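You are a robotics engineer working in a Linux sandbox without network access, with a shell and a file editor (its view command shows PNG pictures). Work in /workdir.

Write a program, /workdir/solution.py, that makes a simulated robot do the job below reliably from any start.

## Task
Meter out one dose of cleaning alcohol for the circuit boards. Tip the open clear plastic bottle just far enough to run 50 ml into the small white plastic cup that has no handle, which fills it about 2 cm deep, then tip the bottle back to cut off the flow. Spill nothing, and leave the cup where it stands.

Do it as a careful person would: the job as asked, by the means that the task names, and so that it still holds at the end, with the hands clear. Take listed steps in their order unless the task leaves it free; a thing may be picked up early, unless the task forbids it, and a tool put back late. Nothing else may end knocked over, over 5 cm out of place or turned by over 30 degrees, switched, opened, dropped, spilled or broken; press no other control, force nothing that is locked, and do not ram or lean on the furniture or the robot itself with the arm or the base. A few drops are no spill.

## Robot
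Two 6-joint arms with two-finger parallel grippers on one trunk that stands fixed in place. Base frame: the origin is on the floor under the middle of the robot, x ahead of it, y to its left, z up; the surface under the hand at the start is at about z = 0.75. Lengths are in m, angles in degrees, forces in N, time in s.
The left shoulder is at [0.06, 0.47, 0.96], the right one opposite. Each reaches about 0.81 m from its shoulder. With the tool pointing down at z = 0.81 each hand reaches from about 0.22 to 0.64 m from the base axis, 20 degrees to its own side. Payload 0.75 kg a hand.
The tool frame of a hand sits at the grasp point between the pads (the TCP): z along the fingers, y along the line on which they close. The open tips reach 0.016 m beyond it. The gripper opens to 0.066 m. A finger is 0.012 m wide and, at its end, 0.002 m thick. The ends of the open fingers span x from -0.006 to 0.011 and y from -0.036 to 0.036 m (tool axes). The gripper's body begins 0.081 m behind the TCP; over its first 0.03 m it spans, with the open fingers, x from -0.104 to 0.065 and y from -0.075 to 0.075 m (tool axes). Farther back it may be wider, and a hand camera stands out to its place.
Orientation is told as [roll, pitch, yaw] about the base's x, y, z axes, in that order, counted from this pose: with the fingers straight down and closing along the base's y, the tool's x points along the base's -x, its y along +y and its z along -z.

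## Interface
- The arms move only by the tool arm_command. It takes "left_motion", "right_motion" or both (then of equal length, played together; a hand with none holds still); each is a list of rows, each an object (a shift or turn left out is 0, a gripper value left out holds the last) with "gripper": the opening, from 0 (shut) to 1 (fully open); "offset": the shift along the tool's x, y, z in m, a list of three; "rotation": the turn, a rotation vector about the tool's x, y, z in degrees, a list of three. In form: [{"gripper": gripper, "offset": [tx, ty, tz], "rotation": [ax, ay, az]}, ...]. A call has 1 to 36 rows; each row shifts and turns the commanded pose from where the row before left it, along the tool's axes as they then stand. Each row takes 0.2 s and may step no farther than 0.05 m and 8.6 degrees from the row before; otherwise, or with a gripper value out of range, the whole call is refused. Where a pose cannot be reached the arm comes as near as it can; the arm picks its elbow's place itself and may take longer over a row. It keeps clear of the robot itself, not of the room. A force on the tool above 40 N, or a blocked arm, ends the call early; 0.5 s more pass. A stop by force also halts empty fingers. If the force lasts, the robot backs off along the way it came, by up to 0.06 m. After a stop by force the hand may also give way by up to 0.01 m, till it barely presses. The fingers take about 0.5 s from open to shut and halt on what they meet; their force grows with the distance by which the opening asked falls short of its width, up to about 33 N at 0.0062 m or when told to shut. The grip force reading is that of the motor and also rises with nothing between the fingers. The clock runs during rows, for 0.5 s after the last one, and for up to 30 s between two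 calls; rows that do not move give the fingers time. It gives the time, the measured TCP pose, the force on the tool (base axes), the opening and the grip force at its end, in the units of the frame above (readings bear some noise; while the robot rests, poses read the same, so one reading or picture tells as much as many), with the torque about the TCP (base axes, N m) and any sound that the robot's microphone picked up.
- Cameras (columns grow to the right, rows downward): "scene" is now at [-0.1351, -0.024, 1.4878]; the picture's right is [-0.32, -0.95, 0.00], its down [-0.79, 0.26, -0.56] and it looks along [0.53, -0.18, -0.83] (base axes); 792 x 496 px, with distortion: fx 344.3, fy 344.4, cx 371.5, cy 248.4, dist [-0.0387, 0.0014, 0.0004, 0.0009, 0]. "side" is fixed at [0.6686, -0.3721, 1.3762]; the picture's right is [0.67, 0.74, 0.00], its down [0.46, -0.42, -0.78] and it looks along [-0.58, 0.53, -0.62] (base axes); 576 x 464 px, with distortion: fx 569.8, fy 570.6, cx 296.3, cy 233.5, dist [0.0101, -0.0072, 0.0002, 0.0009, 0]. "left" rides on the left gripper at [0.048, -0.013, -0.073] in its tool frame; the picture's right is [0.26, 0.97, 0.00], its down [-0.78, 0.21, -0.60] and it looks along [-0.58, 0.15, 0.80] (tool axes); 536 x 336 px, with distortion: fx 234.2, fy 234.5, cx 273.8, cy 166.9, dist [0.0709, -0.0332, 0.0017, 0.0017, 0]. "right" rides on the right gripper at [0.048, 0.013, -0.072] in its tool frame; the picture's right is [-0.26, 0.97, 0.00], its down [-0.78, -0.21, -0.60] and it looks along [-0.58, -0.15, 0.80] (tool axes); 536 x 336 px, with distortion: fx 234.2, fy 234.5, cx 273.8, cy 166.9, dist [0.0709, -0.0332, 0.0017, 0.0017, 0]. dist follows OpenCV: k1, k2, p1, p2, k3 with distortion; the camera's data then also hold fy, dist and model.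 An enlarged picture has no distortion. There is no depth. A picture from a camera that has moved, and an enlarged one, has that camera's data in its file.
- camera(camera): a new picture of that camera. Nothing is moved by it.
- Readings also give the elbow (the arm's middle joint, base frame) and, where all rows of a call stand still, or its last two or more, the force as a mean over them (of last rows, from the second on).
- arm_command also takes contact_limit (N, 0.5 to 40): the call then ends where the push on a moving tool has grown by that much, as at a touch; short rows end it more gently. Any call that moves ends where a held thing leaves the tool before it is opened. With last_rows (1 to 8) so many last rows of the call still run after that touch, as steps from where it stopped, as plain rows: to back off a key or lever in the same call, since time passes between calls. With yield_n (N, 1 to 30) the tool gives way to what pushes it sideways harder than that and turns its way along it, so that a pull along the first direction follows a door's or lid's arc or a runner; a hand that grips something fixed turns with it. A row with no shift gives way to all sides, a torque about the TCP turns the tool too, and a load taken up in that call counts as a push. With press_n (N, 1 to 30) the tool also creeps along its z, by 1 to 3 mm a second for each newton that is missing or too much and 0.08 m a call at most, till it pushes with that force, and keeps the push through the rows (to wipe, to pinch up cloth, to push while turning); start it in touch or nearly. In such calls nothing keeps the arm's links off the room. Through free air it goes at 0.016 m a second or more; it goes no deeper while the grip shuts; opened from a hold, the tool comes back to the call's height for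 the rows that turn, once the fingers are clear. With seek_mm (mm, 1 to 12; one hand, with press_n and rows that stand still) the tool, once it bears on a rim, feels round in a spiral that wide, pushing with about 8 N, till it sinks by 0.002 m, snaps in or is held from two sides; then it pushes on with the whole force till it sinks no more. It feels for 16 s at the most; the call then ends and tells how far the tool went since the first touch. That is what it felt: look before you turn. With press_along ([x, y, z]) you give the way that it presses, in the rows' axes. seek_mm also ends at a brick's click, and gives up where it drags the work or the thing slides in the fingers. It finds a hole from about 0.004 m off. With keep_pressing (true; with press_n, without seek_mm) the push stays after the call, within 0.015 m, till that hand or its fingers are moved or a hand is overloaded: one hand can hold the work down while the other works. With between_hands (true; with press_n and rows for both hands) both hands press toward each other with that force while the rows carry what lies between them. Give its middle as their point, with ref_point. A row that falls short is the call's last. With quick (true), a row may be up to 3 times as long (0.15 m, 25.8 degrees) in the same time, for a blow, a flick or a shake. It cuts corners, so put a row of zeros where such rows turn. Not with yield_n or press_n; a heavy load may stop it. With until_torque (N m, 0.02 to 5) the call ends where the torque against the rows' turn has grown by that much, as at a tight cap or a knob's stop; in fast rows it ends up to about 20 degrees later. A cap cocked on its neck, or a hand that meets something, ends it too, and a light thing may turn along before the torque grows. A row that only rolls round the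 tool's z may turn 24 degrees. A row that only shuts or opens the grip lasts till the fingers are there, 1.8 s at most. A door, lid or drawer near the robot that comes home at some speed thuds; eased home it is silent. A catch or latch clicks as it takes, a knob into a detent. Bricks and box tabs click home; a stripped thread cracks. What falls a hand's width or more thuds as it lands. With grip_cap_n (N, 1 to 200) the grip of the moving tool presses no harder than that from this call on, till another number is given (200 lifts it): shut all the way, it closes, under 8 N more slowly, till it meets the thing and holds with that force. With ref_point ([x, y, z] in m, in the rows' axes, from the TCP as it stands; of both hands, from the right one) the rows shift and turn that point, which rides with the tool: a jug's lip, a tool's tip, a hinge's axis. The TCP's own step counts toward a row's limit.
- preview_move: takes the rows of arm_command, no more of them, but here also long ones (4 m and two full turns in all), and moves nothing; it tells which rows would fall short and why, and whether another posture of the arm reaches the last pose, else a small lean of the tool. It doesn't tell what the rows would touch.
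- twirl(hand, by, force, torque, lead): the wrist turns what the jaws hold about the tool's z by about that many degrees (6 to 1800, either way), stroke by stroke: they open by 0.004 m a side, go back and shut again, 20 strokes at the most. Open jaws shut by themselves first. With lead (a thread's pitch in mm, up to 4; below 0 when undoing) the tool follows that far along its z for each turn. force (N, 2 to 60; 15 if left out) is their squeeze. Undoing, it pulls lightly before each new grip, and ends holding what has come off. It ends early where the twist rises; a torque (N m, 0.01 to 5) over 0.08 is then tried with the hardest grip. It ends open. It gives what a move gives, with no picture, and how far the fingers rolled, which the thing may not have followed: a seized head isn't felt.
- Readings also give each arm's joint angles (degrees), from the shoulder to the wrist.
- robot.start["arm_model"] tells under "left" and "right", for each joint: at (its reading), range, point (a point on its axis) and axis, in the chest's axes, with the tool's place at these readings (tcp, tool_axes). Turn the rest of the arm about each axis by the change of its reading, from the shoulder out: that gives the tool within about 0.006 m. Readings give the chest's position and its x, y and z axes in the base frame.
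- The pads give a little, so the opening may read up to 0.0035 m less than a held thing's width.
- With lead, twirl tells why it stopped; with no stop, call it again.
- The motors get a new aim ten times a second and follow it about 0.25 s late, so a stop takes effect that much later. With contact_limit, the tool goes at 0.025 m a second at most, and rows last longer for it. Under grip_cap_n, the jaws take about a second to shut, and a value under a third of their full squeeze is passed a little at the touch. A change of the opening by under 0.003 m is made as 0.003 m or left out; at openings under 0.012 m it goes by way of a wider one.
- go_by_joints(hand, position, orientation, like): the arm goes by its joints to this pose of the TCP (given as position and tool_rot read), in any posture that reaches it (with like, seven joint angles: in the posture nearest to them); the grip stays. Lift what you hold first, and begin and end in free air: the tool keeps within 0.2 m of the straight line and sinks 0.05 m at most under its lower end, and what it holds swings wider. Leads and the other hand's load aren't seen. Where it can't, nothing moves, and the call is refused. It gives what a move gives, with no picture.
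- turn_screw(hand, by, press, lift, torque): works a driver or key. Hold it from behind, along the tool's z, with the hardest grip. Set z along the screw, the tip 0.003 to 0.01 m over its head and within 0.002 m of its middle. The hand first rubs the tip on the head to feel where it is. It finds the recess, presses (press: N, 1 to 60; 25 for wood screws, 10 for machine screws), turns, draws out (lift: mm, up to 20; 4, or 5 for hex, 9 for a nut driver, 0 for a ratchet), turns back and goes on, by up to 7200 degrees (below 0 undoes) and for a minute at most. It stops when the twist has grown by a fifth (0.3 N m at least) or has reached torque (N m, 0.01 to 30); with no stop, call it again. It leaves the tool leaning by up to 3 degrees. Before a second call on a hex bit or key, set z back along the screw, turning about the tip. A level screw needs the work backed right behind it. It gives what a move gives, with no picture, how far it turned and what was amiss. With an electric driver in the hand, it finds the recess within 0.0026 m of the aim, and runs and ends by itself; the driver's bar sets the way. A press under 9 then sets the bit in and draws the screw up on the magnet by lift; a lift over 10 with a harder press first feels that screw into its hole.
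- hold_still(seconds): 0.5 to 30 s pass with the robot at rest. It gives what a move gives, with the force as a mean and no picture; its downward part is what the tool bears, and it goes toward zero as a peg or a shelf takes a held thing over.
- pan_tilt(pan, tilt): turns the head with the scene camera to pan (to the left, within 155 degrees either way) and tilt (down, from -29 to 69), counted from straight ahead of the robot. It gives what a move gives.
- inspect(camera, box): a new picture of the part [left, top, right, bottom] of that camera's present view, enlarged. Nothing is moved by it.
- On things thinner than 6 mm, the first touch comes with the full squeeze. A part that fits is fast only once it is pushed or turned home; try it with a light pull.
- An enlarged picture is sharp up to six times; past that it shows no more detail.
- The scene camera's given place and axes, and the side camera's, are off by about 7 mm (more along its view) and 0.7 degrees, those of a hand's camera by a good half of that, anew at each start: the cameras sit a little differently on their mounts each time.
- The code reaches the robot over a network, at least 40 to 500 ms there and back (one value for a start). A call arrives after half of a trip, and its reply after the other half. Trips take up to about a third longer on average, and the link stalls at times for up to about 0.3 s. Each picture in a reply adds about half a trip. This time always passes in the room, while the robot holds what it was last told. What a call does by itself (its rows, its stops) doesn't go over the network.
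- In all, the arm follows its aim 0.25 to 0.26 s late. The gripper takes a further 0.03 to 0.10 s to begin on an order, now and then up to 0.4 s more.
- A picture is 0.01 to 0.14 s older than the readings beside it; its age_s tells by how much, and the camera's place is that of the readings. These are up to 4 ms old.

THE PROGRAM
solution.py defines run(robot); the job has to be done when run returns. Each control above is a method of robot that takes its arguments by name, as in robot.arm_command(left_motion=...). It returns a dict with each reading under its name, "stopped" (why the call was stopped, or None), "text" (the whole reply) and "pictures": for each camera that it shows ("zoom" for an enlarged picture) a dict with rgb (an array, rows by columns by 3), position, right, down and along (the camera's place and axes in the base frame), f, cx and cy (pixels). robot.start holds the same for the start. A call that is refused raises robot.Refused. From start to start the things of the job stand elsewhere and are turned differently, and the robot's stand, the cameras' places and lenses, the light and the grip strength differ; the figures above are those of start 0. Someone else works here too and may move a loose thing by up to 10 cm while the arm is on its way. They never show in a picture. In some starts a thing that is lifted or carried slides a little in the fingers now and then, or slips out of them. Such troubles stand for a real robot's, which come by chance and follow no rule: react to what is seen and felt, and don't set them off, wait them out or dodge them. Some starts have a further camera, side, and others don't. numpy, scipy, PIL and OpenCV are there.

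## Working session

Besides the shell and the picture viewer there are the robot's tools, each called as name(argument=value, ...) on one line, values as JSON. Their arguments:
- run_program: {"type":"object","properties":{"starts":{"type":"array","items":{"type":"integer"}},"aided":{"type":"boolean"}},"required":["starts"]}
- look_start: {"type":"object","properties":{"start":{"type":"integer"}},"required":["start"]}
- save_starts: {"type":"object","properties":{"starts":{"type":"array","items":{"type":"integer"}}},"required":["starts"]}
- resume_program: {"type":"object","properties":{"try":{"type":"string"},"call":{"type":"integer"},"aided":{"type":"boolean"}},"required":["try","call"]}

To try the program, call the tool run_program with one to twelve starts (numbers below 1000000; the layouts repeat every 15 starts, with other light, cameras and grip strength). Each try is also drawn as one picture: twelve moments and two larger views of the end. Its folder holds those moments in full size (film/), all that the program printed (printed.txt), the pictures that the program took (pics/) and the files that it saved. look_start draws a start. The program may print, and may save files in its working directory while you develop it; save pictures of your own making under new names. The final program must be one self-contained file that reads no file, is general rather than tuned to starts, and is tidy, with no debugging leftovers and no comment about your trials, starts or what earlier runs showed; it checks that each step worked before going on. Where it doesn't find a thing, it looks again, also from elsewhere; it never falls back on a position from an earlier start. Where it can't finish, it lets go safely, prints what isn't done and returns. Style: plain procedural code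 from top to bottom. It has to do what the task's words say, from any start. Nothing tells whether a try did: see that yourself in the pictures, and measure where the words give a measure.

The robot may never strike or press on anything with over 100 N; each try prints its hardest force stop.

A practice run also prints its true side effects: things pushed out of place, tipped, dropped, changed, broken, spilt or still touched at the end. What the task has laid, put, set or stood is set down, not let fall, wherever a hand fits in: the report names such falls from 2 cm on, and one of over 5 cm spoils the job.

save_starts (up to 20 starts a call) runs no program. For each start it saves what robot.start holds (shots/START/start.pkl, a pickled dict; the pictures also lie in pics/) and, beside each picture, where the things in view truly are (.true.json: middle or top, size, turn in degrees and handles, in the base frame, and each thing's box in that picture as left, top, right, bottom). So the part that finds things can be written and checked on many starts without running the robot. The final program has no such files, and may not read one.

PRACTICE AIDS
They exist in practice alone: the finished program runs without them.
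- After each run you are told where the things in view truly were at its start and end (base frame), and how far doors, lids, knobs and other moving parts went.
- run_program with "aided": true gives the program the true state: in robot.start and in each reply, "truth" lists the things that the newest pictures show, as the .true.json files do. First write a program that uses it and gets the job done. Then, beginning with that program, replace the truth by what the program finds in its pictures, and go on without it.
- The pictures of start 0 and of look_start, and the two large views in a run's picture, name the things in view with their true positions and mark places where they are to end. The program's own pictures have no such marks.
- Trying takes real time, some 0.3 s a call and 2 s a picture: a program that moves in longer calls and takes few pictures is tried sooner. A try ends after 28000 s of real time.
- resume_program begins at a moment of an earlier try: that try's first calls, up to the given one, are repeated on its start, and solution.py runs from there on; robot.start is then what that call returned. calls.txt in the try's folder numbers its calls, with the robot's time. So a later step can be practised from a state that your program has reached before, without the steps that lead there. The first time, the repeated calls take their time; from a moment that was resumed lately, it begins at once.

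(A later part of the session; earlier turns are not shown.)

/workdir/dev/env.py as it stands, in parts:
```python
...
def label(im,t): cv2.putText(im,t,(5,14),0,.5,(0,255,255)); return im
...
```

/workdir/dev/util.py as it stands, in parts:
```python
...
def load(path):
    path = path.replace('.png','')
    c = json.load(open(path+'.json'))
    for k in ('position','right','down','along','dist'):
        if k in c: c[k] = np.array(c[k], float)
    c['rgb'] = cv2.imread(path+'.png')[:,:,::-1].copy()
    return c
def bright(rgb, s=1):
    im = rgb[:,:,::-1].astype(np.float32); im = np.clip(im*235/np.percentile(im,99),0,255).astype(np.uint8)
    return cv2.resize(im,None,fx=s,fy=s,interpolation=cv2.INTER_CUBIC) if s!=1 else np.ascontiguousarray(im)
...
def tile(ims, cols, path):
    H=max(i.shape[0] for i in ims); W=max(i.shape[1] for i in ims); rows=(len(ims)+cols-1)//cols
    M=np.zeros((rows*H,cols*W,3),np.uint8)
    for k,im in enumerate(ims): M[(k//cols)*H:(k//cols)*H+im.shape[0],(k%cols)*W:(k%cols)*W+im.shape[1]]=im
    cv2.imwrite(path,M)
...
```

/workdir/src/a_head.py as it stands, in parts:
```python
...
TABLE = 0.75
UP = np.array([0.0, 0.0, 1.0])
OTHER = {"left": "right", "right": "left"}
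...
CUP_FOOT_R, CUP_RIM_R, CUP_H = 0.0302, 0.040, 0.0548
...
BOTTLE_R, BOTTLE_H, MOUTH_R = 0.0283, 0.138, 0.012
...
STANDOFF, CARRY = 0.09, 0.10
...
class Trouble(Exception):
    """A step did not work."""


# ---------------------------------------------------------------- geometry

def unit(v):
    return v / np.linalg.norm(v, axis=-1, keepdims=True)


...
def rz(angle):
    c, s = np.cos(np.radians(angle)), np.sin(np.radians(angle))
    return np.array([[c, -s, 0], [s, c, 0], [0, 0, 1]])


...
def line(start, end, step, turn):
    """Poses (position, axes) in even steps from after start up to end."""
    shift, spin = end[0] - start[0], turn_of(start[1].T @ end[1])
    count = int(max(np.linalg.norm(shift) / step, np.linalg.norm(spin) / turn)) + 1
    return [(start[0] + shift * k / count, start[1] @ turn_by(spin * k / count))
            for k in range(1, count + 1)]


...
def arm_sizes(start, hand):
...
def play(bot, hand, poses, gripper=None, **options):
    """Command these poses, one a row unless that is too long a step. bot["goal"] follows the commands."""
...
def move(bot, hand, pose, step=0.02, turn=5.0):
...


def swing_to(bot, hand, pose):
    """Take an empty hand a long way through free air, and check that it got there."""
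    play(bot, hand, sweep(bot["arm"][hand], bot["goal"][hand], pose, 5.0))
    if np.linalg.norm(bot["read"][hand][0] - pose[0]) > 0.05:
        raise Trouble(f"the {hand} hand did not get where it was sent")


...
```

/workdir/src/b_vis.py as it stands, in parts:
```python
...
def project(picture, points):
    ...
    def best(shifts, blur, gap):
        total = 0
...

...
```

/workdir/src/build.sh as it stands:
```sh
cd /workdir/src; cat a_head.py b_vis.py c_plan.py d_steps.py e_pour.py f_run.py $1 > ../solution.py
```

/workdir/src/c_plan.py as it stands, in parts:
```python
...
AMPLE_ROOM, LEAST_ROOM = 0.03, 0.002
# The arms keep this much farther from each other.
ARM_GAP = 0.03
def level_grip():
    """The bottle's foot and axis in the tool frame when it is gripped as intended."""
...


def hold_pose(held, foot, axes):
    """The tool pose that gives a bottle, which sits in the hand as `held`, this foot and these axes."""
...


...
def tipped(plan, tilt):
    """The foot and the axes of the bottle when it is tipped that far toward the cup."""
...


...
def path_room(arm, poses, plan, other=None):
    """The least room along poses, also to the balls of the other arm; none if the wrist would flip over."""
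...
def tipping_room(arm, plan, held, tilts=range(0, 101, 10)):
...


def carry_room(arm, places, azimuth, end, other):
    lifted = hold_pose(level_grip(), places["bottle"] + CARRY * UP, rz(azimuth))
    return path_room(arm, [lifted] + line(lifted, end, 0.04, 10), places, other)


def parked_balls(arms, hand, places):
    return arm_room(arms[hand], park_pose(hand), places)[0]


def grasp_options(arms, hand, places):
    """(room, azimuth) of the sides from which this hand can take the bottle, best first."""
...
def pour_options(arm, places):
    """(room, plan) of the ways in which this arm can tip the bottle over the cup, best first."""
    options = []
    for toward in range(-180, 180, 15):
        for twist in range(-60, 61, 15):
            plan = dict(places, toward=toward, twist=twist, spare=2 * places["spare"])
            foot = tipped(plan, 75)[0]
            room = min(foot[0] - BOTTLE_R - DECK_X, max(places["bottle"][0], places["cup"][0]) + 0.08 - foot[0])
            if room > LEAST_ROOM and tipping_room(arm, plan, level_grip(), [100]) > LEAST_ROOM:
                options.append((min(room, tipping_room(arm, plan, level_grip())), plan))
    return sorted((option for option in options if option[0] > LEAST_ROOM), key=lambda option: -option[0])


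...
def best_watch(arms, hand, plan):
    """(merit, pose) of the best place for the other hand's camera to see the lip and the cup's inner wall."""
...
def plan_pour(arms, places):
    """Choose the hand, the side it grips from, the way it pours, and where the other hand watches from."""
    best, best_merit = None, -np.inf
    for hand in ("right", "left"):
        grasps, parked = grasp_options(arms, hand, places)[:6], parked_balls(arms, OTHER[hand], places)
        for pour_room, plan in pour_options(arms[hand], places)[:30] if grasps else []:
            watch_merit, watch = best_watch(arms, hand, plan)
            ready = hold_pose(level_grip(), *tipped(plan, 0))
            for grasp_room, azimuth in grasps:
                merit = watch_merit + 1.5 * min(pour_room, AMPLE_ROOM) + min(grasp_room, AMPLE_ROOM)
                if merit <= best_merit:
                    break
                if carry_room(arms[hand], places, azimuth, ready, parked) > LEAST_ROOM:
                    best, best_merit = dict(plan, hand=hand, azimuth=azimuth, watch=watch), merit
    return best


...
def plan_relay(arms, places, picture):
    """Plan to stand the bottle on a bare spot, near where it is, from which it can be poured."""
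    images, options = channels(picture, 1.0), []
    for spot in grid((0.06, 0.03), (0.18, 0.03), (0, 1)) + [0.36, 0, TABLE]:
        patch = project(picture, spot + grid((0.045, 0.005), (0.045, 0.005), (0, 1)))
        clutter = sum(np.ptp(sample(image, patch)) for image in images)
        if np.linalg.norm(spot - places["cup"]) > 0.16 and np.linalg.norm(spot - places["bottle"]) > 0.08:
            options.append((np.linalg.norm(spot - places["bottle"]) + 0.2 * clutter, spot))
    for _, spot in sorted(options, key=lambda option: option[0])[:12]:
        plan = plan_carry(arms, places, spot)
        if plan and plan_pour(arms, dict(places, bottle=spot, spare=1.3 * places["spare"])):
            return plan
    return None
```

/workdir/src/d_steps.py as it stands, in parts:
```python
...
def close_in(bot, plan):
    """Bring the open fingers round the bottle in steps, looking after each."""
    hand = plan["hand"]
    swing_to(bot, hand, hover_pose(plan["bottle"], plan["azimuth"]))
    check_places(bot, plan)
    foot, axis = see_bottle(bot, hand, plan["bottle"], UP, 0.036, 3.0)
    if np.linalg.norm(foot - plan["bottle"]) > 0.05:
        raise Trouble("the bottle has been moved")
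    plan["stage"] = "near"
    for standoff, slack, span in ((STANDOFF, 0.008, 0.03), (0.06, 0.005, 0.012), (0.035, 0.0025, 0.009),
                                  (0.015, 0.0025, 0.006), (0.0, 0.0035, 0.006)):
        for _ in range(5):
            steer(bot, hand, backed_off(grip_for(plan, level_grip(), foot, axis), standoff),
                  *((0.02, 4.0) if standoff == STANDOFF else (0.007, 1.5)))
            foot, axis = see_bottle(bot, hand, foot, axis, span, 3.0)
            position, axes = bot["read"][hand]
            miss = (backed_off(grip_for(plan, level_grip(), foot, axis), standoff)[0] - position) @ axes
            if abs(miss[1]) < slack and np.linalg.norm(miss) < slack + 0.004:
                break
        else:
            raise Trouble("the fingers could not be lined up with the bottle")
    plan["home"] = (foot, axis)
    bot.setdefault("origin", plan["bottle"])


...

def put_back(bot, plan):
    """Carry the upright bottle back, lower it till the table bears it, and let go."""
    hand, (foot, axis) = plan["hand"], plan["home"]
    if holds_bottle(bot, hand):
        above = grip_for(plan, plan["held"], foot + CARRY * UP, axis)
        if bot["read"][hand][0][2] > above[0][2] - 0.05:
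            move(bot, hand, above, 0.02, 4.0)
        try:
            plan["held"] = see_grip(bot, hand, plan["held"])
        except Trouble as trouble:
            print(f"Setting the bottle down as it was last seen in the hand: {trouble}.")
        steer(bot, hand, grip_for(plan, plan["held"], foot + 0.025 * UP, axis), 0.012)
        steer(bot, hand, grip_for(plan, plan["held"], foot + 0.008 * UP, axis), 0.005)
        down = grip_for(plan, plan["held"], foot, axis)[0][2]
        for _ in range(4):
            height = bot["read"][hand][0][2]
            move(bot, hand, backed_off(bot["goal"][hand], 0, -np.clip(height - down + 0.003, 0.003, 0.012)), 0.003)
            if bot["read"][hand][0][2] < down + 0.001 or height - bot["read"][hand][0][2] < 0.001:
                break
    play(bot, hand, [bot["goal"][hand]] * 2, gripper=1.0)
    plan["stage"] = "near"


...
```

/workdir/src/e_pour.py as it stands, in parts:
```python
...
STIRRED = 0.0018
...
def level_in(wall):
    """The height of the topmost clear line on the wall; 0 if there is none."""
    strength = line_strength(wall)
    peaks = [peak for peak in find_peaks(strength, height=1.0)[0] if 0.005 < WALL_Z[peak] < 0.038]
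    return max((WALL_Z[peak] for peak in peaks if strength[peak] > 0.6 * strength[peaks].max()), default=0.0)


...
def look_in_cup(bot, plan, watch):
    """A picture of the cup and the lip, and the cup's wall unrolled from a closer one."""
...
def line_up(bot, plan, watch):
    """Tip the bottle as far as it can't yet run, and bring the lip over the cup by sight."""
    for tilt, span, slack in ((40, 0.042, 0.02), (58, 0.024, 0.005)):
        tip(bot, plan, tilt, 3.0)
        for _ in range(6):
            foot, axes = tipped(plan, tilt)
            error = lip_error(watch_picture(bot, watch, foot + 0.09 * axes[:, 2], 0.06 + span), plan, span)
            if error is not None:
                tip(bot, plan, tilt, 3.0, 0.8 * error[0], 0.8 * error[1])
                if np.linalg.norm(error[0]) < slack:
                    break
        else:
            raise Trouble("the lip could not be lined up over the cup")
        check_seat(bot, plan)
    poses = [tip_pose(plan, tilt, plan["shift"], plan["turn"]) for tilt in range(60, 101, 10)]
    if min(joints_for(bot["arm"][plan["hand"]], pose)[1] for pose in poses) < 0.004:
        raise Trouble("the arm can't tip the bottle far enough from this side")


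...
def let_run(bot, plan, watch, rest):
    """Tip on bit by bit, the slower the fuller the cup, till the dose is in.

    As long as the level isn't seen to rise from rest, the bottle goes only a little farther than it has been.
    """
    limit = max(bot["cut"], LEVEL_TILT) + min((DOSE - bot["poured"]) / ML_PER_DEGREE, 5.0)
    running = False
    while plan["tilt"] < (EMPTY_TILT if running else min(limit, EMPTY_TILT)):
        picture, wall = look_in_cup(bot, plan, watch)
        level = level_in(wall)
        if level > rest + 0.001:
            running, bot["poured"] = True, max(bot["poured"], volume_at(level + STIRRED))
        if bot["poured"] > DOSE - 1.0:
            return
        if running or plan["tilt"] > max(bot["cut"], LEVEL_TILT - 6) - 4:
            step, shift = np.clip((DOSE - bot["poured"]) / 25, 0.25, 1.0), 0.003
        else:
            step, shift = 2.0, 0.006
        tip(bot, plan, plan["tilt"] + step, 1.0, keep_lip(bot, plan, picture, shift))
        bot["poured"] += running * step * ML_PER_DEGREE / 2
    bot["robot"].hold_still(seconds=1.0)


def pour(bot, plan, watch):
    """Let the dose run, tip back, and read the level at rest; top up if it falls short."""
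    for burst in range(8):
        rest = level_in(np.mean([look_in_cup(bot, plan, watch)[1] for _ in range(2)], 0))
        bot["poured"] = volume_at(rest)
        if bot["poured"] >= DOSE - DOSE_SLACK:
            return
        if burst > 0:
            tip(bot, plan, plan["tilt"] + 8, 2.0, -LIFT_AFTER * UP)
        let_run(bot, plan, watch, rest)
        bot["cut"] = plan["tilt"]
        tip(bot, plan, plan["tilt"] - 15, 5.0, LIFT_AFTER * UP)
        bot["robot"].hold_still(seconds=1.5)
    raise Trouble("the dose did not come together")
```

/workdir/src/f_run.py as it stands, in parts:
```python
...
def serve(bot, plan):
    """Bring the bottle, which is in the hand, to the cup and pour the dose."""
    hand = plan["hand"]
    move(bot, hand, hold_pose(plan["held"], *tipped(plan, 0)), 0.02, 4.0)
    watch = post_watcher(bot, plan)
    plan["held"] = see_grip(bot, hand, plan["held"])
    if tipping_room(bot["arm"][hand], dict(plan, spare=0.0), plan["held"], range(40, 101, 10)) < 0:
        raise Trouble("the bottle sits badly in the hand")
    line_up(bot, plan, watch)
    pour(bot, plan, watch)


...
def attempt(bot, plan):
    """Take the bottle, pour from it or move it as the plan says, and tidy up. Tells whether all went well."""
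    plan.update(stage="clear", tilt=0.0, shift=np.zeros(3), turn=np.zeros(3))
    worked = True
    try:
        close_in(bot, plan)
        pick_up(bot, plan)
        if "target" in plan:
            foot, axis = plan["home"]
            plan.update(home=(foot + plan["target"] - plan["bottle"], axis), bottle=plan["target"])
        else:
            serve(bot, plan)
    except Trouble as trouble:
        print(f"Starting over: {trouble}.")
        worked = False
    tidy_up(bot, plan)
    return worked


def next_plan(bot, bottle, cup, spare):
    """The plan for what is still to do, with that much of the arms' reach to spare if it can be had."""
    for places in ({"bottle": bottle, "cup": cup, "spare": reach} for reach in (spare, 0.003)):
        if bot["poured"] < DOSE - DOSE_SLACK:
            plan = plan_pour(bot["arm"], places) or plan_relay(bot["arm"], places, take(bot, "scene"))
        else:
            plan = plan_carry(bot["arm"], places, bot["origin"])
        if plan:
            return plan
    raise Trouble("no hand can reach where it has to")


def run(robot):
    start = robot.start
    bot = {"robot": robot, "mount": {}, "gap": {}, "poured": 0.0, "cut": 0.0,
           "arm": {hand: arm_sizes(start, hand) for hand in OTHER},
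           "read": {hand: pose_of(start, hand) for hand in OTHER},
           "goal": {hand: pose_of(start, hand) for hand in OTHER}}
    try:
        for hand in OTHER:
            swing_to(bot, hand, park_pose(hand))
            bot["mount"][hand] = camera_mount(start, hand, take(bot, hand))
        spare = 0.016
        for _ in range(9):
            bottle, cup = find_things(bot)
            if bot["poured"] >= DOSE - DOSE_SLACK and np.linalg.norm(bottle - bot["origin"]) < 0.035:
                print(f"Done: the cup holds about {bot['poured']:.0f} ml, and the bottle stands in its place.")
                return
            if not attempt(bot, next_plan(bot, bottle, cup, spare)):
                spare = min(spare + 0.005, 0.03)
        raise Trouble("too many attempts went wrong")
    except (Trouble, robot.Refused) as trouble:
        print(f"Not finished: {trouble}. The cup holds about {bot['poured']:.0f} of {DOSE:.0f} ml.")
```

View /tmp/m.png

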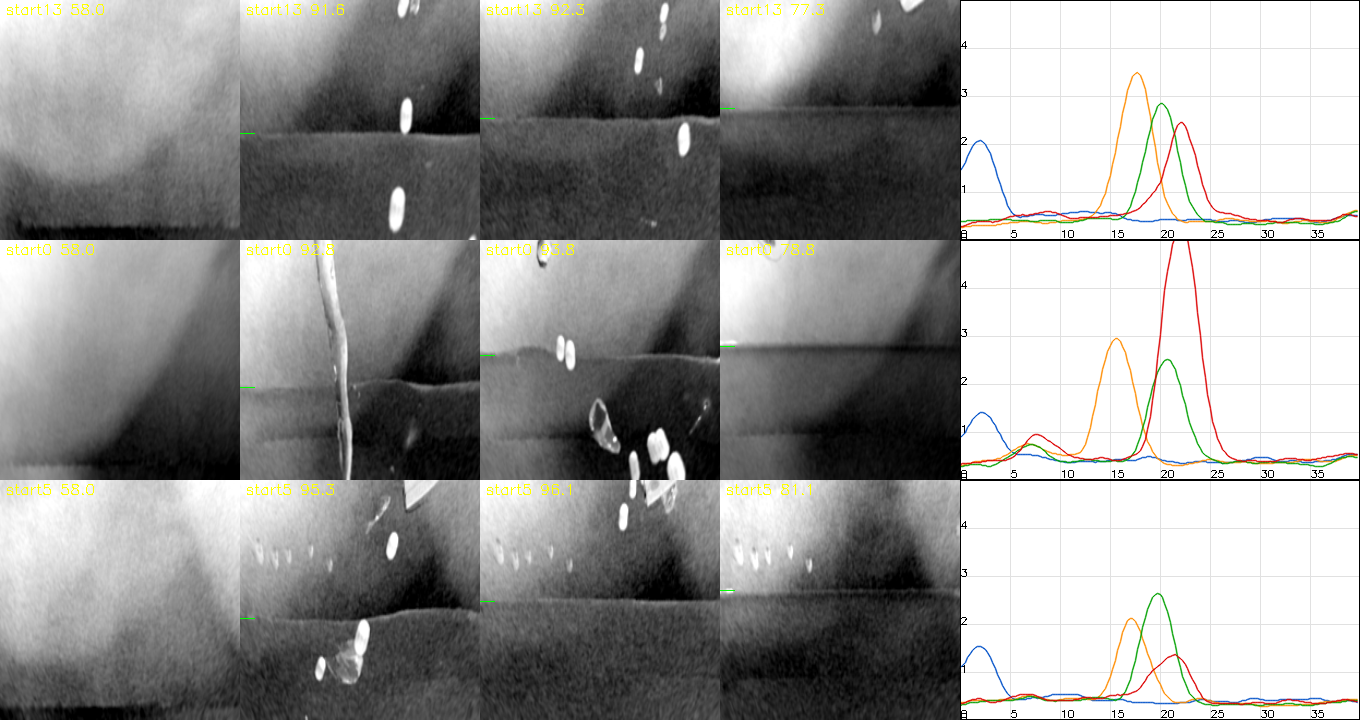

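```bash
cd /workdir/dev; ls ../shots; cat > e1.py <<'E'
exec(open("env.py").read())
ims=[]
for s in sorted(glob.glob('/workdir/shots/*'),key=lambda x:int(x.split('/')[-1]))[:15]:
    st=pickle.load(open(s+'/start.pkl','rb')); c=st['pictures']['scene']
    x,y=np.meshgrid(np.arange(0.7,0.05,-0.0025),np.arange(0.4,-0.4,-0.0025),indexing='ij'); uv=project(c,np.stack([x,y,0*x+TABLE],-1)).astype(np.float32)
    im=cv2.remap(bright(c['rgb']),uv[...,0],uv[...,1],1)
    for xx in (0.2,0.25,0.3): r=int((0.7-xx)/0.0025); cv2.line(im,(0,r),(25,r),(0,255,0)); cv2.line(im,(150,r),(170,r),(0,255,0))
    ims.append(label(im,s.split('/')[-1]))
tile(ims,4,'/tmp/m.png')
E
python e1.py
```

```text
0
1
10
11
12
13
14
15
16
17
18
19
2
3
4
5
6
7
8
9
```

View /tmp/m.png

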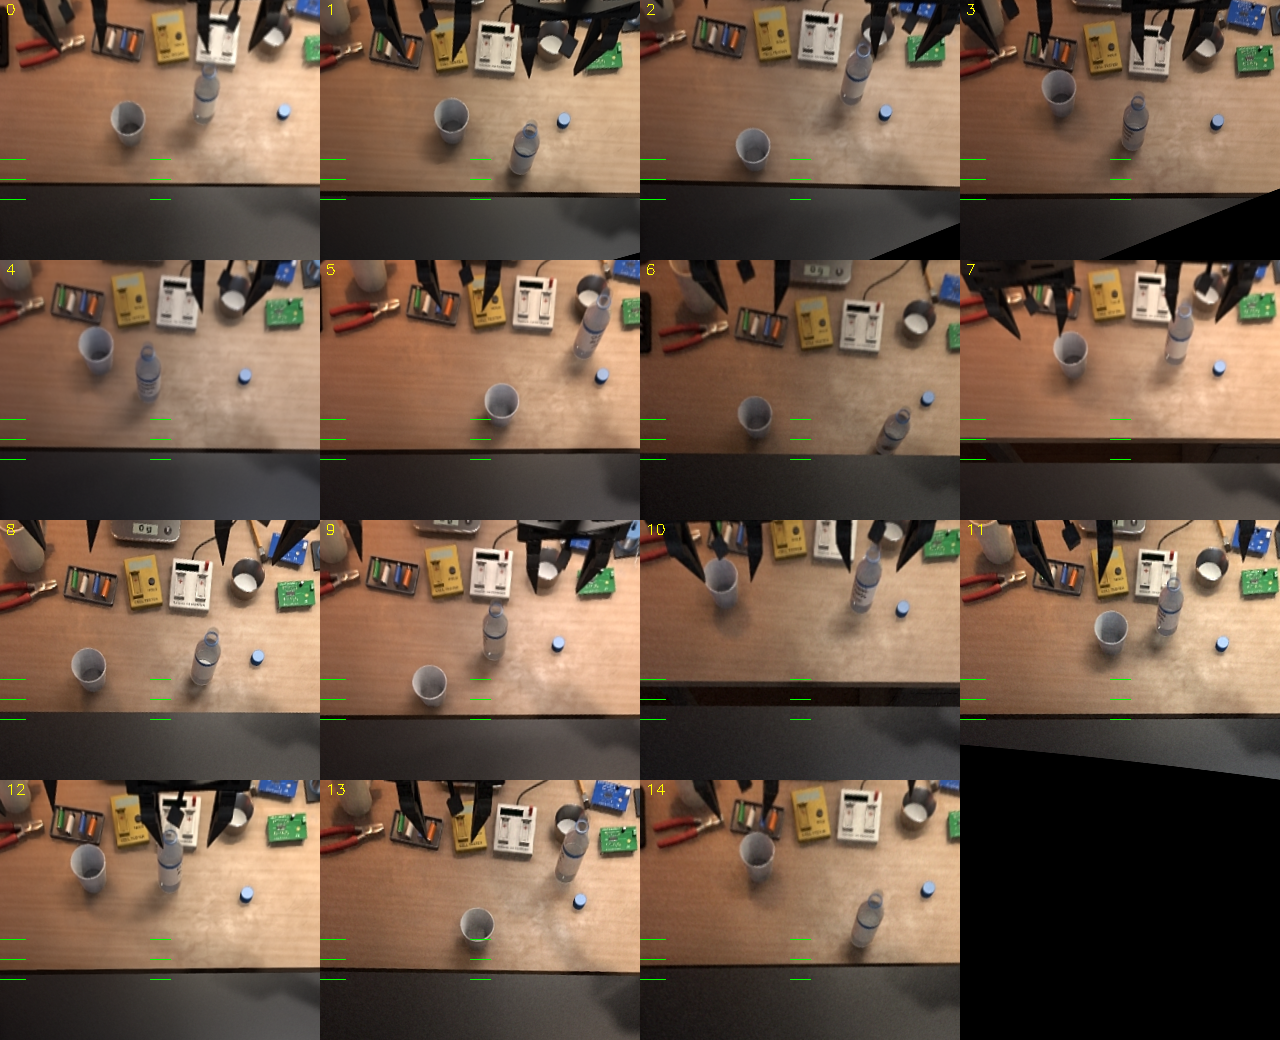

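```bash
cd /workdir/dev; cat p3.py; cat > p4.py <<'E'
exec(open("env.py").read())
import json
def places_of(s):
    st=pickle.load(open(f'/workdir/shots/{s}/start.pkl','rb')); T=json.load(open(glob.glob(f'/workdir/shots/{s}/pics/*scene.true.json')[0]))
    T=T if isinstance(T,list) else T['things']
    g=lambda n:np.r_[[t for t in T if t['name']==n][0]['centre'][:2],TABLE]
    return st,dict(bottle=g('alcohol bottle'),cup=g('weighing cup'),spare=0.016)
for s in range(15):
    st,pl=places_of(s); arms={h:arm_sizes(st,h) for h in OTHER}; t=time.time(); p=plan_pour(arms,pl)
    if not p: print(s,None); continue
    f=tipped(p,0)[0]; way=np.linspace(pl['bottle'],f,50); d=np.linalg.norm((way-pl['cup'])[:,:2],axis=1).min()
    gr=dict((a,r) for r,a in grasp_options(arms,p['hand'],pl))[p['azimuth']]
    print(s,p['hand'],p['azimuth'],p['toward'],p['twist'],'ready',f[:2],'carry %.3f cupdist %.3f pour %.3f grasp %.3f watch %.3f  %.1fs'%(np.linalg.norm((f-pl['bottle'])[:2]),d,tipping_room(arms[p['hand']],p,level_grip()),gr,best_watch(arms,p['hand'],p)[0],time.time()-t))
E
python p4.py
```

```text
exec(open('p1.py').read().split("def describe")[0])
def describe(B,C,sp=0.015):
    t=time.time(); places=dict(bottle=B,cup=C,spare=sp)
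    p=plan_pour(arms,places)
    if p is None:
        return 'NONE '+str([(h,len(grasp_options(arms,h,places)),len(pour_options(arms[h],places))) for h in OTHER])
    t=time.time()-t; h=p['hand']
    g=[r for r,a in grasp_options(arms,h,places) if a==p['azimuth']][0]
    pr=tipping_room(arms[h],dict(p,spare=0),level_grip()); sp=min(joints_for(arms[h],hold_pose(level_grip(),*tipped(p,t)))[1] for t in range(0,101,10))
    m,w=best_watch(arms,h,p); eye=w[0]+w[1]@CAMERA_AT; d=watch_centre(p)-eye
    return '%5s az %4d tow %4d tw %3d | watch az %4d d %.2f | room g %.3f p %.3f spare %.3f merit %.3f %.1fs'%(h,p['azimuth'],p['toward'],p['twist'],np.degrees(np.arctan2(d[1],d[0])),np.linalg.norm(d),g,pr,sp,m+.05*np.linalg.norm(d),t)
if __name__=='__main__':
    for i,l in enumerate(L): print(i,l,describe(np.r_[l[:2],.75],np.r_[l[2:],.75]),flush=True)
0 left -100 -45 30 ready [0.281 0.147] carry 0.275 cupdist 0.032 pour 0.035 grasp 0.020 watch 0.026  1.8s
1 left -90 -45 30 ready [0.308 0.141] carry 0.237 cupdist 0.072 pour 0.035 grasp 0.026 watch 0.026  2.0s
2 left -80 -90 30 ready [0.285 0.216] carry 0.369 cupdist 0.043 pour 0.035 grasp 0.021 watch 0.024  1.8s
3 left -80 -30 30 ready [0.365 0.183] carry 0.224 cupdist 0.085 pour 0.035 grasp 0.026 watch 0.024  1.3s
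4 left -70 -45 30 ready [0.368 0.226] carry 0.190 cupdist 0.070 pour 0.035 grasp 0.015 watch 0.024  1.2s
5 right 60 60 -30 ready [ 0.263 -0.135] carry 0.243 cupdist 0.097 pour 0.035 grasp 0.026 watch 0.026  1.6s
6 left -110 -75 30 ready [0.258 0.212] carry 0.414 cupdist 0.029 pour 0.035 grasp 0.006 watch 0.024  1.0s
7 right 10 -30 -60 ready [0.376 0.163] carry 0.322 cupdist 0.062 pour 0.007 grasp 0.026 watch 0.028  0.4s
8 left -90 -75 30 ready [0.274 0.251] carry 0.366 cupdist 0.015 pour 0.035 grasp 0.023 watch 0.024  1.3s
9 left -80 -75 30 ready [0.253 0.204] carry 0.282 cupdist 0.024 pour 0.034 grasp 0.023 watch 0.024  1.8s
10 None
11 right 20 -15 -30 ready [0.314 0.052] carry 0.213 cupdist 0.056 pour 0.035 grasp 0.026 watch 0.026  1.8s
12 left -70 -45 30 ready [0.377 0.241] carry 0.263 cupdist 0.051 pour 0.035 grasp 0.026 watch 0.024  1.3s
13 right 60 135 30 ready [ 0.376 -0.063] carry 0.183 cupdist 0.097 pour 0.035 grasp 0.026 watch 0.025  1.3s
14 left -90 -15 45 ready [0.365 0.132] carry 0.283 cupdist 0.097 pour 0.027 grasp 0.026 watch 0.026  1.4s
```

```bash
cd /workdir/src; cp c_plan.py /tmp/c_plan_old.py; python - <<'E'
s=open('c_plan.py').read()
s=s.replace('''def carry_room(arm, places, azimuth, end, other):
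    lifted = hold_pose(level_grip(), places["bottle"] + CARRY * UP, rz(azimuth))
    return path_room(arm, [lifted] + line(lifted, end, 0.04, 10), places, other)
''','''def round_cup(cup, start, end, step, turn):
    """Poses from after start up to end that take the bottle round the cup rather than over it."""
    position, axes = min(line(start, end, 0.01, 90), key=lambda pose: np.linalg.norm((pose[0] - cup)[:2]))
    out = (position - cup) * [1, 1, 0]
    if np.linalg.norm(out) > CUP_RIM_R + BOTTLE_R + 0.005:
        return line(start, end, step, turn)
    via = (position - out + 0.1 * unit(out + 1e-9), axes)
    return line(start, via, step, turn) + line(via, end, step, turn)


def carry_room(arm, places, azimuth, end, other):
    lifted = hold_pose(level_grip(), places["bottle"] + CARRY * UP, rz(azimuth))
    return path_room(arm, [lifted] + round_cup(places["cup"], lifted, end, 0.04, 10), places, other)


def pour_merit(room, plan):
    """Room is good; a long carry is bad, and so is holding the bottle nearer to the table's edge than it stood."""
    foot = tipped(plan, 0)[0]
    overhang = max(min(plan["bottle"][0], plan["cup"][0]) - 0.03 - foot[0], 0)
    return 1.5 * min(room, AMPLE_ROOM) - 0.08 * np.linalg.norm((foot - plan["bottle"])[:2]) - 0.3 * overhang
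''')
s=s.replace('''    """(room, plan) of the ways in which this arm can tip the bottle over the cup, best first."""''','''    """(merit, plan) of the ways in which this arm can tip the bottle over the cup, best first."""''')
s=s.replace('''    return sorted((option for option in options if option[0] > LEAST_ROOM), key=lambda option: -option[0])''','''    return sorted(((pour_merit(room, plan), plan) for room, plan in options if room > LEAST_ROOM),
                  key=lambda option: -option[0])''')
s=s.replace('for pour_room, plan in pour_options','for tip_merit, plan in pour_options').replace('watch_merit + 1.5 * min(pour_room, AMPLE_ROOM) +','watch_merit + tip_merit +')
open('c_plan.py','w').write(s)
E
cd ../dev; python p4.py
```

```text
0 right 20 105 60 ready [ 0.375 -0.016] carry 0.090 cupdist 0.097 pour 0.020 grasp 0.026 watch 0.028  1.8s
1 left -90 -45 30 ready [0.308 0.141] carry 0.237 cupdist 0.072 pour 0.035 grasp 0.026 watch 0.026  1.9s
2 left -80 -90 30 ready [0.285 0.216] carry 0.369 cupdist 0.043 pour 0.035 grasp 0.021 watch 0.024  1.8s
3 left -80 -30 30 ready [0.365 0.183] carry 0.224 cupdist 0.085 pour 0.035 grasp 0.026 watch 0.024  1.3s
4 left -70 -30 30 ready [0.353 0.206] carry 0.170 cupdist 0.080 pour 0.035 grasp 0.015 watch 0.024  1.2s
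5 right 60 135 30 ready [ 0.381 -0.12 ] carry 0.166 cupdist 0.097 pour 0.033 grasp 0.026 watch 0.024  1.5s
6 left -110 -75 30 ready [0.258 0.212] carry 0.414 cupdist 0.029 pour 0.035 grasp 0.006 watch 0.024  1.0s
7 right 60 135 60 ready [0.529 0.045] carry 0.190 cupdist 0.097 pour 0.004 grasp 0.026 watch 0.028  0.4s
8 left -90 -75 30 ready [0.274 0.251] carry 0.366 cupdist 0.015 pour 0.035 grasp 0.023 watch 0.024  1.2s
9 right 70 150 30 ready [0.362 0.062] carry 0.107 cupdist 0.097 pour 0.028 grasp 0.024 watch 0.025  1.8s
10 None
11 right 70 120 30 ready [ 0.456 -0.057] carry 0.054 cupdist 0.097 pour 0.033 grasp 0.025 watch 0.020  1.8s
12 left -70 -45 30 ready [0.377 0.241] carry 0.263 cupdist 0.051 pour 0.035 grasp 0.026 watch 0.024  1.2s
13 right 60 135 30 ready [ 0.376 -0.063] carry 0.183 cupdist 0.097 pour 0.035 grasp 0.026 watch 0.025  1.2s
14 left -90 -15 45 ready [0.365 0.132] carry 0.283 cupdist 0.097 pour 0.027 grasp 0.026 watch 0.026  1.3s
```

```bash
cd /workdir/src; python - <<'E'
s=open('c_plan.py').read()
a=s.index('def round_cup'); b=s.index('def carry_room')
s=s[:a]+'''def round_cup(cup, start, end, step, turn):
    """Poses from after start up to end that take the bottle round the cup rather than over it."""
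    position, axes = min(line(start, end, 0.01, 90), key=lambda pose: np.linalg.norm((pose[0] - cup)[:2]))
    if np.linalg.norm((position - cup)[:2]) > CUP_RIM_R + BOTTLE_R:
        return line(start, end, step, turn)
    across = 0.1 * unit(np.cross(end[0] - start[0], UP))
    x, y, _ = min(cup + across, cup - across, key=lambda spot: abs(spot[0] - WORK_X))
    via = (np.array([x, y, position[2]]), axes)
    return line(start, via, step, turn) + line(via, end, step, turn)


'''+s[b:]
a=s.index('def pour_merit'); b=s.index('def parked_balls')
s=s[:a]+'''def pour_merit(room, plan):
    """Room is good; a long carry is bad, and so is a bottle held toward the table's edge or over what lies beyond."""
    near, far = sorted([plan["bottle"][0], plan["cup"][0]])
    foot = tipped(plan, 0)[0]
    astray = max(near - 0.03 - foot[0], tipped(plan, 75)[0][0] - far, 0)
    return 1.5 * min(room, AMPLE_ROOM) - 0.08 * np.linalg.norm((foot - plan["bottle"])[:2]) - 0.3 * astray


'''+s[b:]
s=s.replace('''# The arms keep this much''','''# The middle of the strip of table in which the arms work best.
WORK_X = 0.36
# The arms keep this much''')
s=s.replace("+ [0.36, 0, TABLE]:","+ [WORK_X, 0, TABLE]:")
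open('c_plan.py','w').write(s)

s=open('d_steps.py').read()
s=s.replace('''            move(bot, hand, above, 0.02, 4.0)
''','''            carry(bot, plan, above)
''')
s=s.replace('''def put_back(bot''','''def carry(bot, plan, pose):
    play(bot, plan["hand"], round_cup(plan["cup"], bot["goal"][plan["hand"]], pose, 0.02, 4.0))


def put_back(bot''')
open('d_steps.py','w').write(s)

s=open('f_run.py').read()
s=s.replace('''    move(bot, hand, hold_pose(plan["held"], *tipped(plan, 0)), 0.02, 4.0)''','''    carry(bot, plan, hold_pose(plan["held"], *tipped(plan, 0)))''')
s=s.replace('raise Trouble("the bottle sits badly','raise Awkward("the bottle sits badly')
s=s.replace('''and tidy up. Tells whether all went well."""''','''and tidy up."""''')
s=s.replace('''    worked = True
''','').replace('''        worked = False
''','''        if isinstance(trouble, Awkward):
            bot["spare"] = min(bot["spare"] + 0.005, 0.03)
''').replace('''    return worked
''','')
s=s.replace('''def next_plan(bot, bottle, cup, spare):
    """The plan for what is still to do, with that much of the arms' reach to spare if it can be had."""
    for places in ({"bottle": bottle, "cup": cup, "spare": reach} for reach in (spare, 0.003)):
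''','''def next_plan(bot, bottle, cup):
    """The plan for what is still to do, with as much of the arms' reach to spare as is wanted or can be had."""
    for share in (1.0, 0.55, 0.15):
        places = {"bottle": bottle, "cup": cup, "spare": share * bot["spare"]}
''')
s=s.replace('"cut": 0.0,','"risen": 0.0, "cut": 0.0, "spare": 0.016,').replace('''        spare = 0.016
        for _ in range(9):''','''        for _ in range(14):''')
s=s.replace('''            if not attempt(bot, next_plan(bot, bottle, cup, spare)):
                spare = min(spare + 0.005, 0.03)
''','''            attempt(bot, next_plan(bot, bottle, cup))
''')
open('f_run.py','w').write(s)

s=open('a_head.py').read()
s=s.replace('''    """A step did not work."""
''','''    """A step did not work."""


class Awkward(Trouble):
    """A step did not work, and may with more of the arm's reach to spare."""
''').replace('raise Trouble(f"the {hand} hand did not get','raise Awkward(f"the {hand} hand did not get')
open('a_head.py','w').write(s)
s=open('d_steps.py').read()
s=s.replace('raise Trouble("the fingers could not be','raise Awkward("the fingers could not be')
open('d_steps.py','w').write(s)
s=open('e_pour.py').read()
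s=s.replace('raise Trouble("the lip could not','raise Awkward("the lip could not').replace('''raise Trouble("the arm can't tip''','''raise Awkward("the arm can't tip''')
s=s.replace('''    running = False
''','''    running, level = False, 0.0
''').replace('''        level = level_in(wall)
        if level > rest + 0.001:
''','''        before, level = level, level_in(wall)
        bot["risen"] = max(bot["risen"], min(before, level))
        if level > rest + 0.001:
''')
s=s.replace('''def pour(bot, plan, watch):''','''def level_at_rest(bot, plan, watch):
    """The level as it is seen now. A line lower than the liquid was twice seen to stand is not its edge."""
    level = level_in(np.mean([look_in_cup(bot, plan, watch)[1] for _ in range(2)], 0))
    return level if level > bot["risen"] - 0.0015 else bot["risen"] + STIRRED


def pour(bot, plan, watch):''').replace('''        rest = level_in(np.mean([look_in_cup(bot, plan, watch)[1] for _ in range(2)], 0))
''','''        rest = level_at_rest(bot, plan, watch)
''').replace("find_peaks(strength, height=1.0)","find_peaks(strength, height=0.9)")
open('e_pour.py','w').write(s)
E
cd ../dev; python p4.py; cd ../src; sh build.sh dbg.py; grep -n "put\|grip z" ../runs/016_start5/log.txt | cut -c1-150;  grep -n "lip" ../runs/016_start13/log.txt | cut -c1-190
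```

```text
0 right 20 105 60 ready [ 0.375 -0.016] carry 0.090 cupdist 0.097 pour 0.020 grasp 0.026 watch 0.028  1.8s
1 left -90 -45 30 ready [0.308 0.141] carry 0.237 cupdist 0.072 pour 0.035 grasp 0.026 watch 0.026  2.0s
2 left -80 -90 30 ready [0.285 0.216] carry 0.369 cupdist 0.043 pour 0.035 grasp 0.021 watch 0.024  1.8s
3 left -80 -30 30 ready [0.365 0.183] carry 0.224 cupdist 0.085 pour 0.035 grasp 0.026 watch 0.024  1.3s
4 left -70 -30 30 ready [0.353 0.206] carry 0.170 cupdist 0.080 pour 0.035 grasp 0.015 watch 0.024  1.3s
5 right 60 135 30 ready [ 0.381 -0.12 ] carry 0.166 cupdist 0.097 pour 0.033 grasp 0.026 watch 0.024  1.5s
6 left -110 -75 30 ready [0.258 0.212] carry 0.414 cupdist 0.029 pour 0.035 grasp 0.006 watch 0.024  1.0s
7 right 10 -30 -60 ready [0.376 0.163] carry 0.322 cupdist 0.062 pour 0.007 grasp 0.026 watch 0.028  0.4s
8 left -90 -75 30 ready [0.274 0.251] carry 0.366 cupdist 0.015 pour 0.035 grasp 0.023 watch 0.024  1.3s
9 right 70 150 30 ready [0.362 0.062] carry 0.107 cupdist 0.097 pour 0.028 grasp 0.024 watch 0.025  1.8s
10 None
11 right 70 120 30 ready [ 0.456 -0.057] carry 0.054 cupdist 0.097 pour 0.033 grasp 0.025 watch 0.020  1.7s
12 left -70 -45 30 ready [0.377 0.241] carry 0.263 cupdist 0.051 pour 0.035 grasp 0.026 watch 0.024  1.2s
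13 right 60 135 30 ready [ 0.376 -0.063] carry 0.183 cupdist 0.097 pour 0.035 grasp 0.026 watch 0.025  1.2s
14 left -90 -15 45 ready [0.365 0.132] carry 0.283 cupdist 0.097 pour 0.027 grasp 0.026 watch 0.026  1.2s
16: 35.2 grip z 59.2 [-0.8 -0.8  1.7] [-0.1 -0.4  0.2] 0.74 gap 0.0533 31.1 ([0.475, -0.258, 0.819], 0)
17: 38.3 grip z 99.9 [-2.2 -0.7  4. ] [ 0.1 -4.2 -0.3] 0.30 gap 0.0535 30.6 ([0.478, -0.258, 0.871], 3)
18: 41.2 grip z 99.8 [-2.2 -0.7  3.9] [ 0.2 -4.5 -0.3] 0.76 gap 0.0535 31.3 ([0.477, -0.266, 0.903], 1)
19: 48.5 put [ 0.2 -0.2 -1.7] [ 2.6 -0.4  5.2]
33: 80.5 grip z 58.1 [-1.1 -0.7  2.4] [-0.1 -0.2  0.3] 0.76 gap 0.0533 31.2 ([0.482, -0.262, 0.819], 0)
34: 83.7 grip z 97.6 [-3.1 -0.9  6.2] [-0.1 -1.7  0.3] 0.74 gap 0.0539 31.1 ([0.482, -0.261, 0.87], 1)
35: 86.5 grip z 97.7 [-3.2 -1.   6.4] [-0.2 -1.6  0.3] 0.80 gap 0.0539 30.9 ([0.484, -0.267, 0.905], 2)
36: 93.7 put [-0.7  0.1 -1.6] [ 1.5 -0.2  5.7]
50:126.2 grip z 59.5 [-0.5 -1.   1. ] [ 0.  -0.3 -0.1] 0.83 gap 0.0533 30.8 ([0.484, -0.265, 0.819], 0)
51:129.3 grip z 59.5 [-0.4 -1.1  0.9] [ 0.  -0.2 -0.1] 0.77 gap 0.0533 30.4 ([0.485, -0.267, 0.91], 2)
53:139.3 grip z 59.4 [-0.5 -1.   1. ] [-0.1 -0.4  0.2] 0.69 gap 0.0533 30.6 ([0.384, -0.094, 0.904], 5)
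56:148.4 grip z 59.6 [-0.4 -1.1  0.9] [-0.  -0.4  0.1] 0.75 gap 0.0533 30.9 ([0.388, -0.096, 0.877], 41)
59:153.8 grip z 59.6 [-0.4 -1.   0.9] [ 0.1 -0.2 -0.2] 0.73 gap 0.0533 31.3 ([0.379, -0.094, 0.851], 58)
71:163.4 grip z 59.6 [-0.4 -1.   0.9] [ 0.1 -0.2 -0.1] 0.74 gap 0.0533 30.6 ([0.382, -0.091, 0.848], 66)
74:165.7 grip z 59.6 [-0.4 -1.   0.9] [ 0.  -0.3 -0.1] 0.72 gap 0.0533 30.5 ([0.383, -0.089, 0.845], 68)
99:188.3 grip z 59.6 [-0.4 -1.1  0.9] [ 0.  -0.3 -0.1] 0.80 gap 0.0533 30.9 ([0.381, -0.087, 0.833], 85)
126:232.0 grip z 59.5 [-0.5 -1.   1. ] [ 0.  -0.2 -0.1] 0.79 gap 0.0531 30.1 ([0.487, -0.264, 0.91], 1)
127:240.2 put [-1.   1.  -5.6] [0.6 0.9 5.8]
20: 50.9 lip 0 tilt 40.0 (array([-17. ,  -6.2,  19.1]), array([ 0. , -3.1, -0. ])) 0.56 fix [0. 0. 0.] [0. 0. 0.] 46 ('ERR', array([ 4.9, -1.6,  3.4]), '43.1')
21: 53.2 lip 1 tilt 40.0 (array([ -1.4, -15.6,  17.2]), array([ 2. , -2.4, -1.7])) 0.55 fix [13.1 -6.2 15.3] [ 1.8  1.8 -0. ] 44 ('ERR', array([-0.2,  6.9, -4.3]), '42.4')
22: 55.3 lip 2 tilt 40.0 (array([ 0. , -2.5, -2.3]), array([ 0.6, -1.2, -0.5])) 0.50 fix [22.7  1.9 29.1] [ 2.   4.2 -1.4] 42 ('ERR', array([-0.8,  7.7, -2.9]), '41.2')
24: 59.4 lip 3 tilt 58.0 (array([  3.7,   6.6, -18.6]), array([ 2.2, -0.6, -3.5])) 0.67 fix [24.2  3.3 27.3] [ 2.3  5.3 -1.8] 59 ('ERR', array([ 0.4,  0.6, -0.4]), '58.7')
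25: 61.5 lip 4 tilt 58.0 (array([-2.5,  4.6, -8.1]), array([ 0.9, -0. , -1.4])) 0.69 fix [18.3  1.7 12.4] [ 1.4  6.9 -4.6] 58 ('ERR', array([ 0.3,  0.9, -0.6]), '58.1')
26: 63.0 lip 5 tilt 58.0 (array([-0.3,  0.2, -0.5]), array([ 0.2,  0. , -0.2])) 0.75 fix [17.1 -2.4  5.8] [ 0.9  7.4 -5.7] 58 ('ERR', array([ 0.2,  0.8, -1.3]), '58.0')
30: 64.4 lip 11 tilt 58.0 (array([-0.3, -0.8,  1. ]), array([ 0. ,  0.3, -0. ])) 0.73 fix [17.1 -2.6  5.4] [ 0.8  7.5 -5.9] 58 ('ERR', array([ 0.3,  0.7, -0.1]), '57.7')
32: 68.0 lip 13 tilt 60.0 (array([ 2.4, -2.1,  0.7]), array([ 0. ,  0.2, -0. ])) 0.75 fix [17.1 -2.6  5.4] [ 0.8  7.5 -5.9] 60 ('ERR', array([-0.1,  1.3, -1. ]), '59.8')
34: 69.9 lip 15 tilt 62.0 (array([ 1.8, -3.1,  2.3]), array([ 0. ,  0.3, -0.1])) 0.67 fix [17.1 -2.6  5.4] [ 0.8  7.5 -5.9] 62 ('ERR', array([-0.3,  0.9, -0.9]), '61.7')
36: 71.9 lip 17 tilt 64.0 (array([ 1.7, -2.6,  1.6]), array([ 0.1,  0.2, -0.3])) 0.70 fix [17.1 -2.6  5.4] [ 0.8  7.5 -5.9] 64 ('ERR', array([-0.3,  0.8, -1.3]), '63.8')
38: 73.8 lip 19 tilt 66.0 (array([ 2.4, -2. ,  0.5]), array([ 0.1,  0.4, -0.2])) 0.71 fix [17.1 -2.6  5.4] [ 0.8  7.5 -5.9] 66 ('ERR', array([ 0.5,  0.9, -0.9]), '65.6')
40: 75.6 lip 21 tilt 68.0 (array([ 1.7, -1.1, -0.1]), array([-0.1,  0.7,  0.2])) 0.68 fix [17.1 -2.6  5.4] [ 0.8  7.5 -5.9] 68 ('ERR', array([ 0.7,  0.7, -0.1]), '67.3')
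42: 77.5 lip 23 tilt 70.0 (array([ 2.1, -1.4,  0.4]), array([ 0. ,  0.6, -0. ])) 0.71 fix [17.1 -2.6  5.4] [ 0.8  7.5 -5.9] 70 ('ERR', array([-0.2,  0.7, -0.9]), '69.4')
44: 79.4 lip 25 tilt 72.0 (array([ 1.6,  0.4, -0.7]), array([ 0.2,  0.5, -0.5])) 0.68 fix [17.1 -2.6  5.4] [ 0.8  7.5 -5.9] 72 ('ERR', array([-0.1,  1.1, -0.7]), '71.5')
46: 81.2 lip 27 tilt 74.0 (array([ 2. ,  0.8, -1.3]), array([ 0.1,  1. , -0.3])) 0.64 fix [17.1 -2.6  5.4] [ 0.8  7.5 -5.9] 74 ('ERR', array([ 0.6,  1. , -0.7]), '73.0')
48: 83.1 lip 29 tilt 76.0 (array([ 2.4,  0.9, -1.3]), array([ 0.2,  0.5, -1. ])) 0.64 fix [17.1 -2.6  5.4] [ 0.8  7.5 -5.9] 76 ('ERR', array([-0.1, -0.1, -0.2]), '75.5')
50: 84.9 lip 31 tilt 78.0 (array([ 2.9, -0.6,  0.2]), array([ 0.2,  1.3, -0.8])) 0.63 fix [17.1 -2.6  5.4] [ 0.8  7.5 -5.9] 78 ('ERR', array([-0.6,  1.8, -2.6]), '76.7')
52: 86.8 lip 33 tilt 80.0 (array([ 3.6, -0.3, -0.3]), array([ 0.2,  0.5, -1.2])) 0.60 fix [17.1 -2.6  5.4] [ 0.8  7.5 -5.9] 80 ('ERR', array([-0. ,  1. , -1.6]), '79.5')
54: 88.5 lip 35 tilt 81.0 (array([ 3.8,  0.6, -1.2]), array([ 0.2,  0.5, -1.1])) 0.64 fix [17.1 -2.6  5.4] [ 0.8  7.5 -5.9] 81 ('ERR', array([-1. ,  0.9, -0.5]), '80.5')
56: 90.1 lip 37 tilt 82.0 (array([ 3.2,  0.2, -0.7]), array([ 0.2,  0.3, -1.1])) 0.59 fix [17.1 -2.6  5.4] [ 0.8  7.5 -5.9] 82 ('ERR', array([-0.3,  1.2, -1.6]), '81.7')
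58: 91.8 lip 39 tilt 83.0 (array([ 3.1,  1. , -1.1]), array([ 0.1,  0.6, -0.8])) 0.59 fix [17.1 -2.6  5.4] [ 0.8  7.5 -5.9] 83 ('ERR', array([-0.2,  0.8, -1.4]), '82.4')
60: 93.4 lip 41 tilt 84.0 (array([ 3.5,  1.3, -1.4]), array([ 0.1,  0.7, -1.2])) 0.63 fix [17.1 -2.6  5.4] [ 0.8  7.5 -5.9] 83 ('ERR', array([ 0.2,  0.7, -0.9]), '83.3')
62: 95.1 lip 43 tilt 85.0 (array([ 3. ,  0.5, -1.6]), array([ 0.1,  1.1, -1.2])) 0.56 fix [17.1 -2.6  5.4] [ 0.8  7.5 -5.9] 84 ('ERR', array([-0. ,  0.9, -2. ]), '83.9')
64: 96.9 lip 45 tilt 86.0 (array([ 3.4,  1.1, -2.2]), array([ 0.1,  0.9, -1.4])) 0.60 fix [17.1 -2.6  5.4] [ 0.8  7.5 -5.9] 86 ('ERR', array([-0.3,  1.4, -0.9]), '85.1')
66: 98.5 lip 47 tilt 87.0 (array([ 3.4,  1.6, -2.4]), array([ 0.1,  1.4, -1. ])) 0.55 fix [17.1 -2.6  5.4] [ 0.8  7.5 -5.9] 87 ('ERR', array([-0.2,  1.4, -2.2]), '85.6')
68:100.2 lip 49 tilt 88.0 (array([ 3.2,  1.1, -3.1]), array([ 0.1,  0.4, -1.9])) 0.58 fix [17.1 -2.6  5.4] [ 0.8  7.5 -5.9] 88 ('ERR', array([ 0.2,  0.9, -1. ]), '87.6')
70:101.9 lip 51 tilt 89.0 (array([ 2.7,  2.2, -3.2]), array([ 0. ,  0.6, -1.6])) 0.59 fix [17.1 -2.6  5.4] [ 0.8  7.5 -5.9] 88 ('ERR', array([-0.5,  1.4, -0.9]), '88.4')
72:103.7 lip 53 tilt 90.0 (array([ 2.6,  2.4, -2.8]), array([ 0. ,  0.5, -1.7])) 0.62 fix [17.1 -2.6  5.4] [ 0.8  7.5 -5.9] 90 ('ERR', array([-0.3,  1.2, -1. ]), '89.5')
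74:105.5 lip 55 tilt 90.8 (array([ 3.2,  2.4, -2.6]), array([-0. ,  0.9, -1.2])) 0.58 fix [17.1 -2.6  5.4] [ 0.8  7.5 -5.9] 90 ('ERR', array([-0.1,  1.1, -1.6]), '89.9')
76:107.1 lip 57 tilt 91.2 (array([ 2.9,  2.4, -2.7]), array([-0. ,  1.1, -1.4])) 0.61 fix [17.1 -2.6  5.4] [ 0.8  7.5 -5.9] 90 ('ERR', array([-0.4,  1.6, -2.3]), '90.1')
78:108.7 lip 59 tilt 91.6 (array([ 2.7,  2.6, -2.7]), array([-0. ,  1.1, -1.3])) 0.57 fix [17.1 -2.6  5.4] [ 0.8  7.5 -5.9] 91 ('ERR', array([-0.1,  1.5, -2. ]), '90.4')
80:110.5 lip 61 tilt 91.8 (array([ 3.2,  2.3, -2.8]), array([-0. ,  1.1, -1.2])) 0.58 fix [17.1 -2.6  5.4] [ 0.8  7.5 -5.9] 91 ('ERR', array([-0.6,  2. , -2.6]), '90.7')
82:112.1 lip 63 tilt 92.1 (array([ 3.2,  2.1, -2.6]), array([-0.1,  0.8, -1.6])) 0.58 fix [17.1 -2.6  5.4] [ 0.8  7.5 -5.9] 91 ('ERR', array([-0.4,  1.6, -2. ]), '91.3')
```

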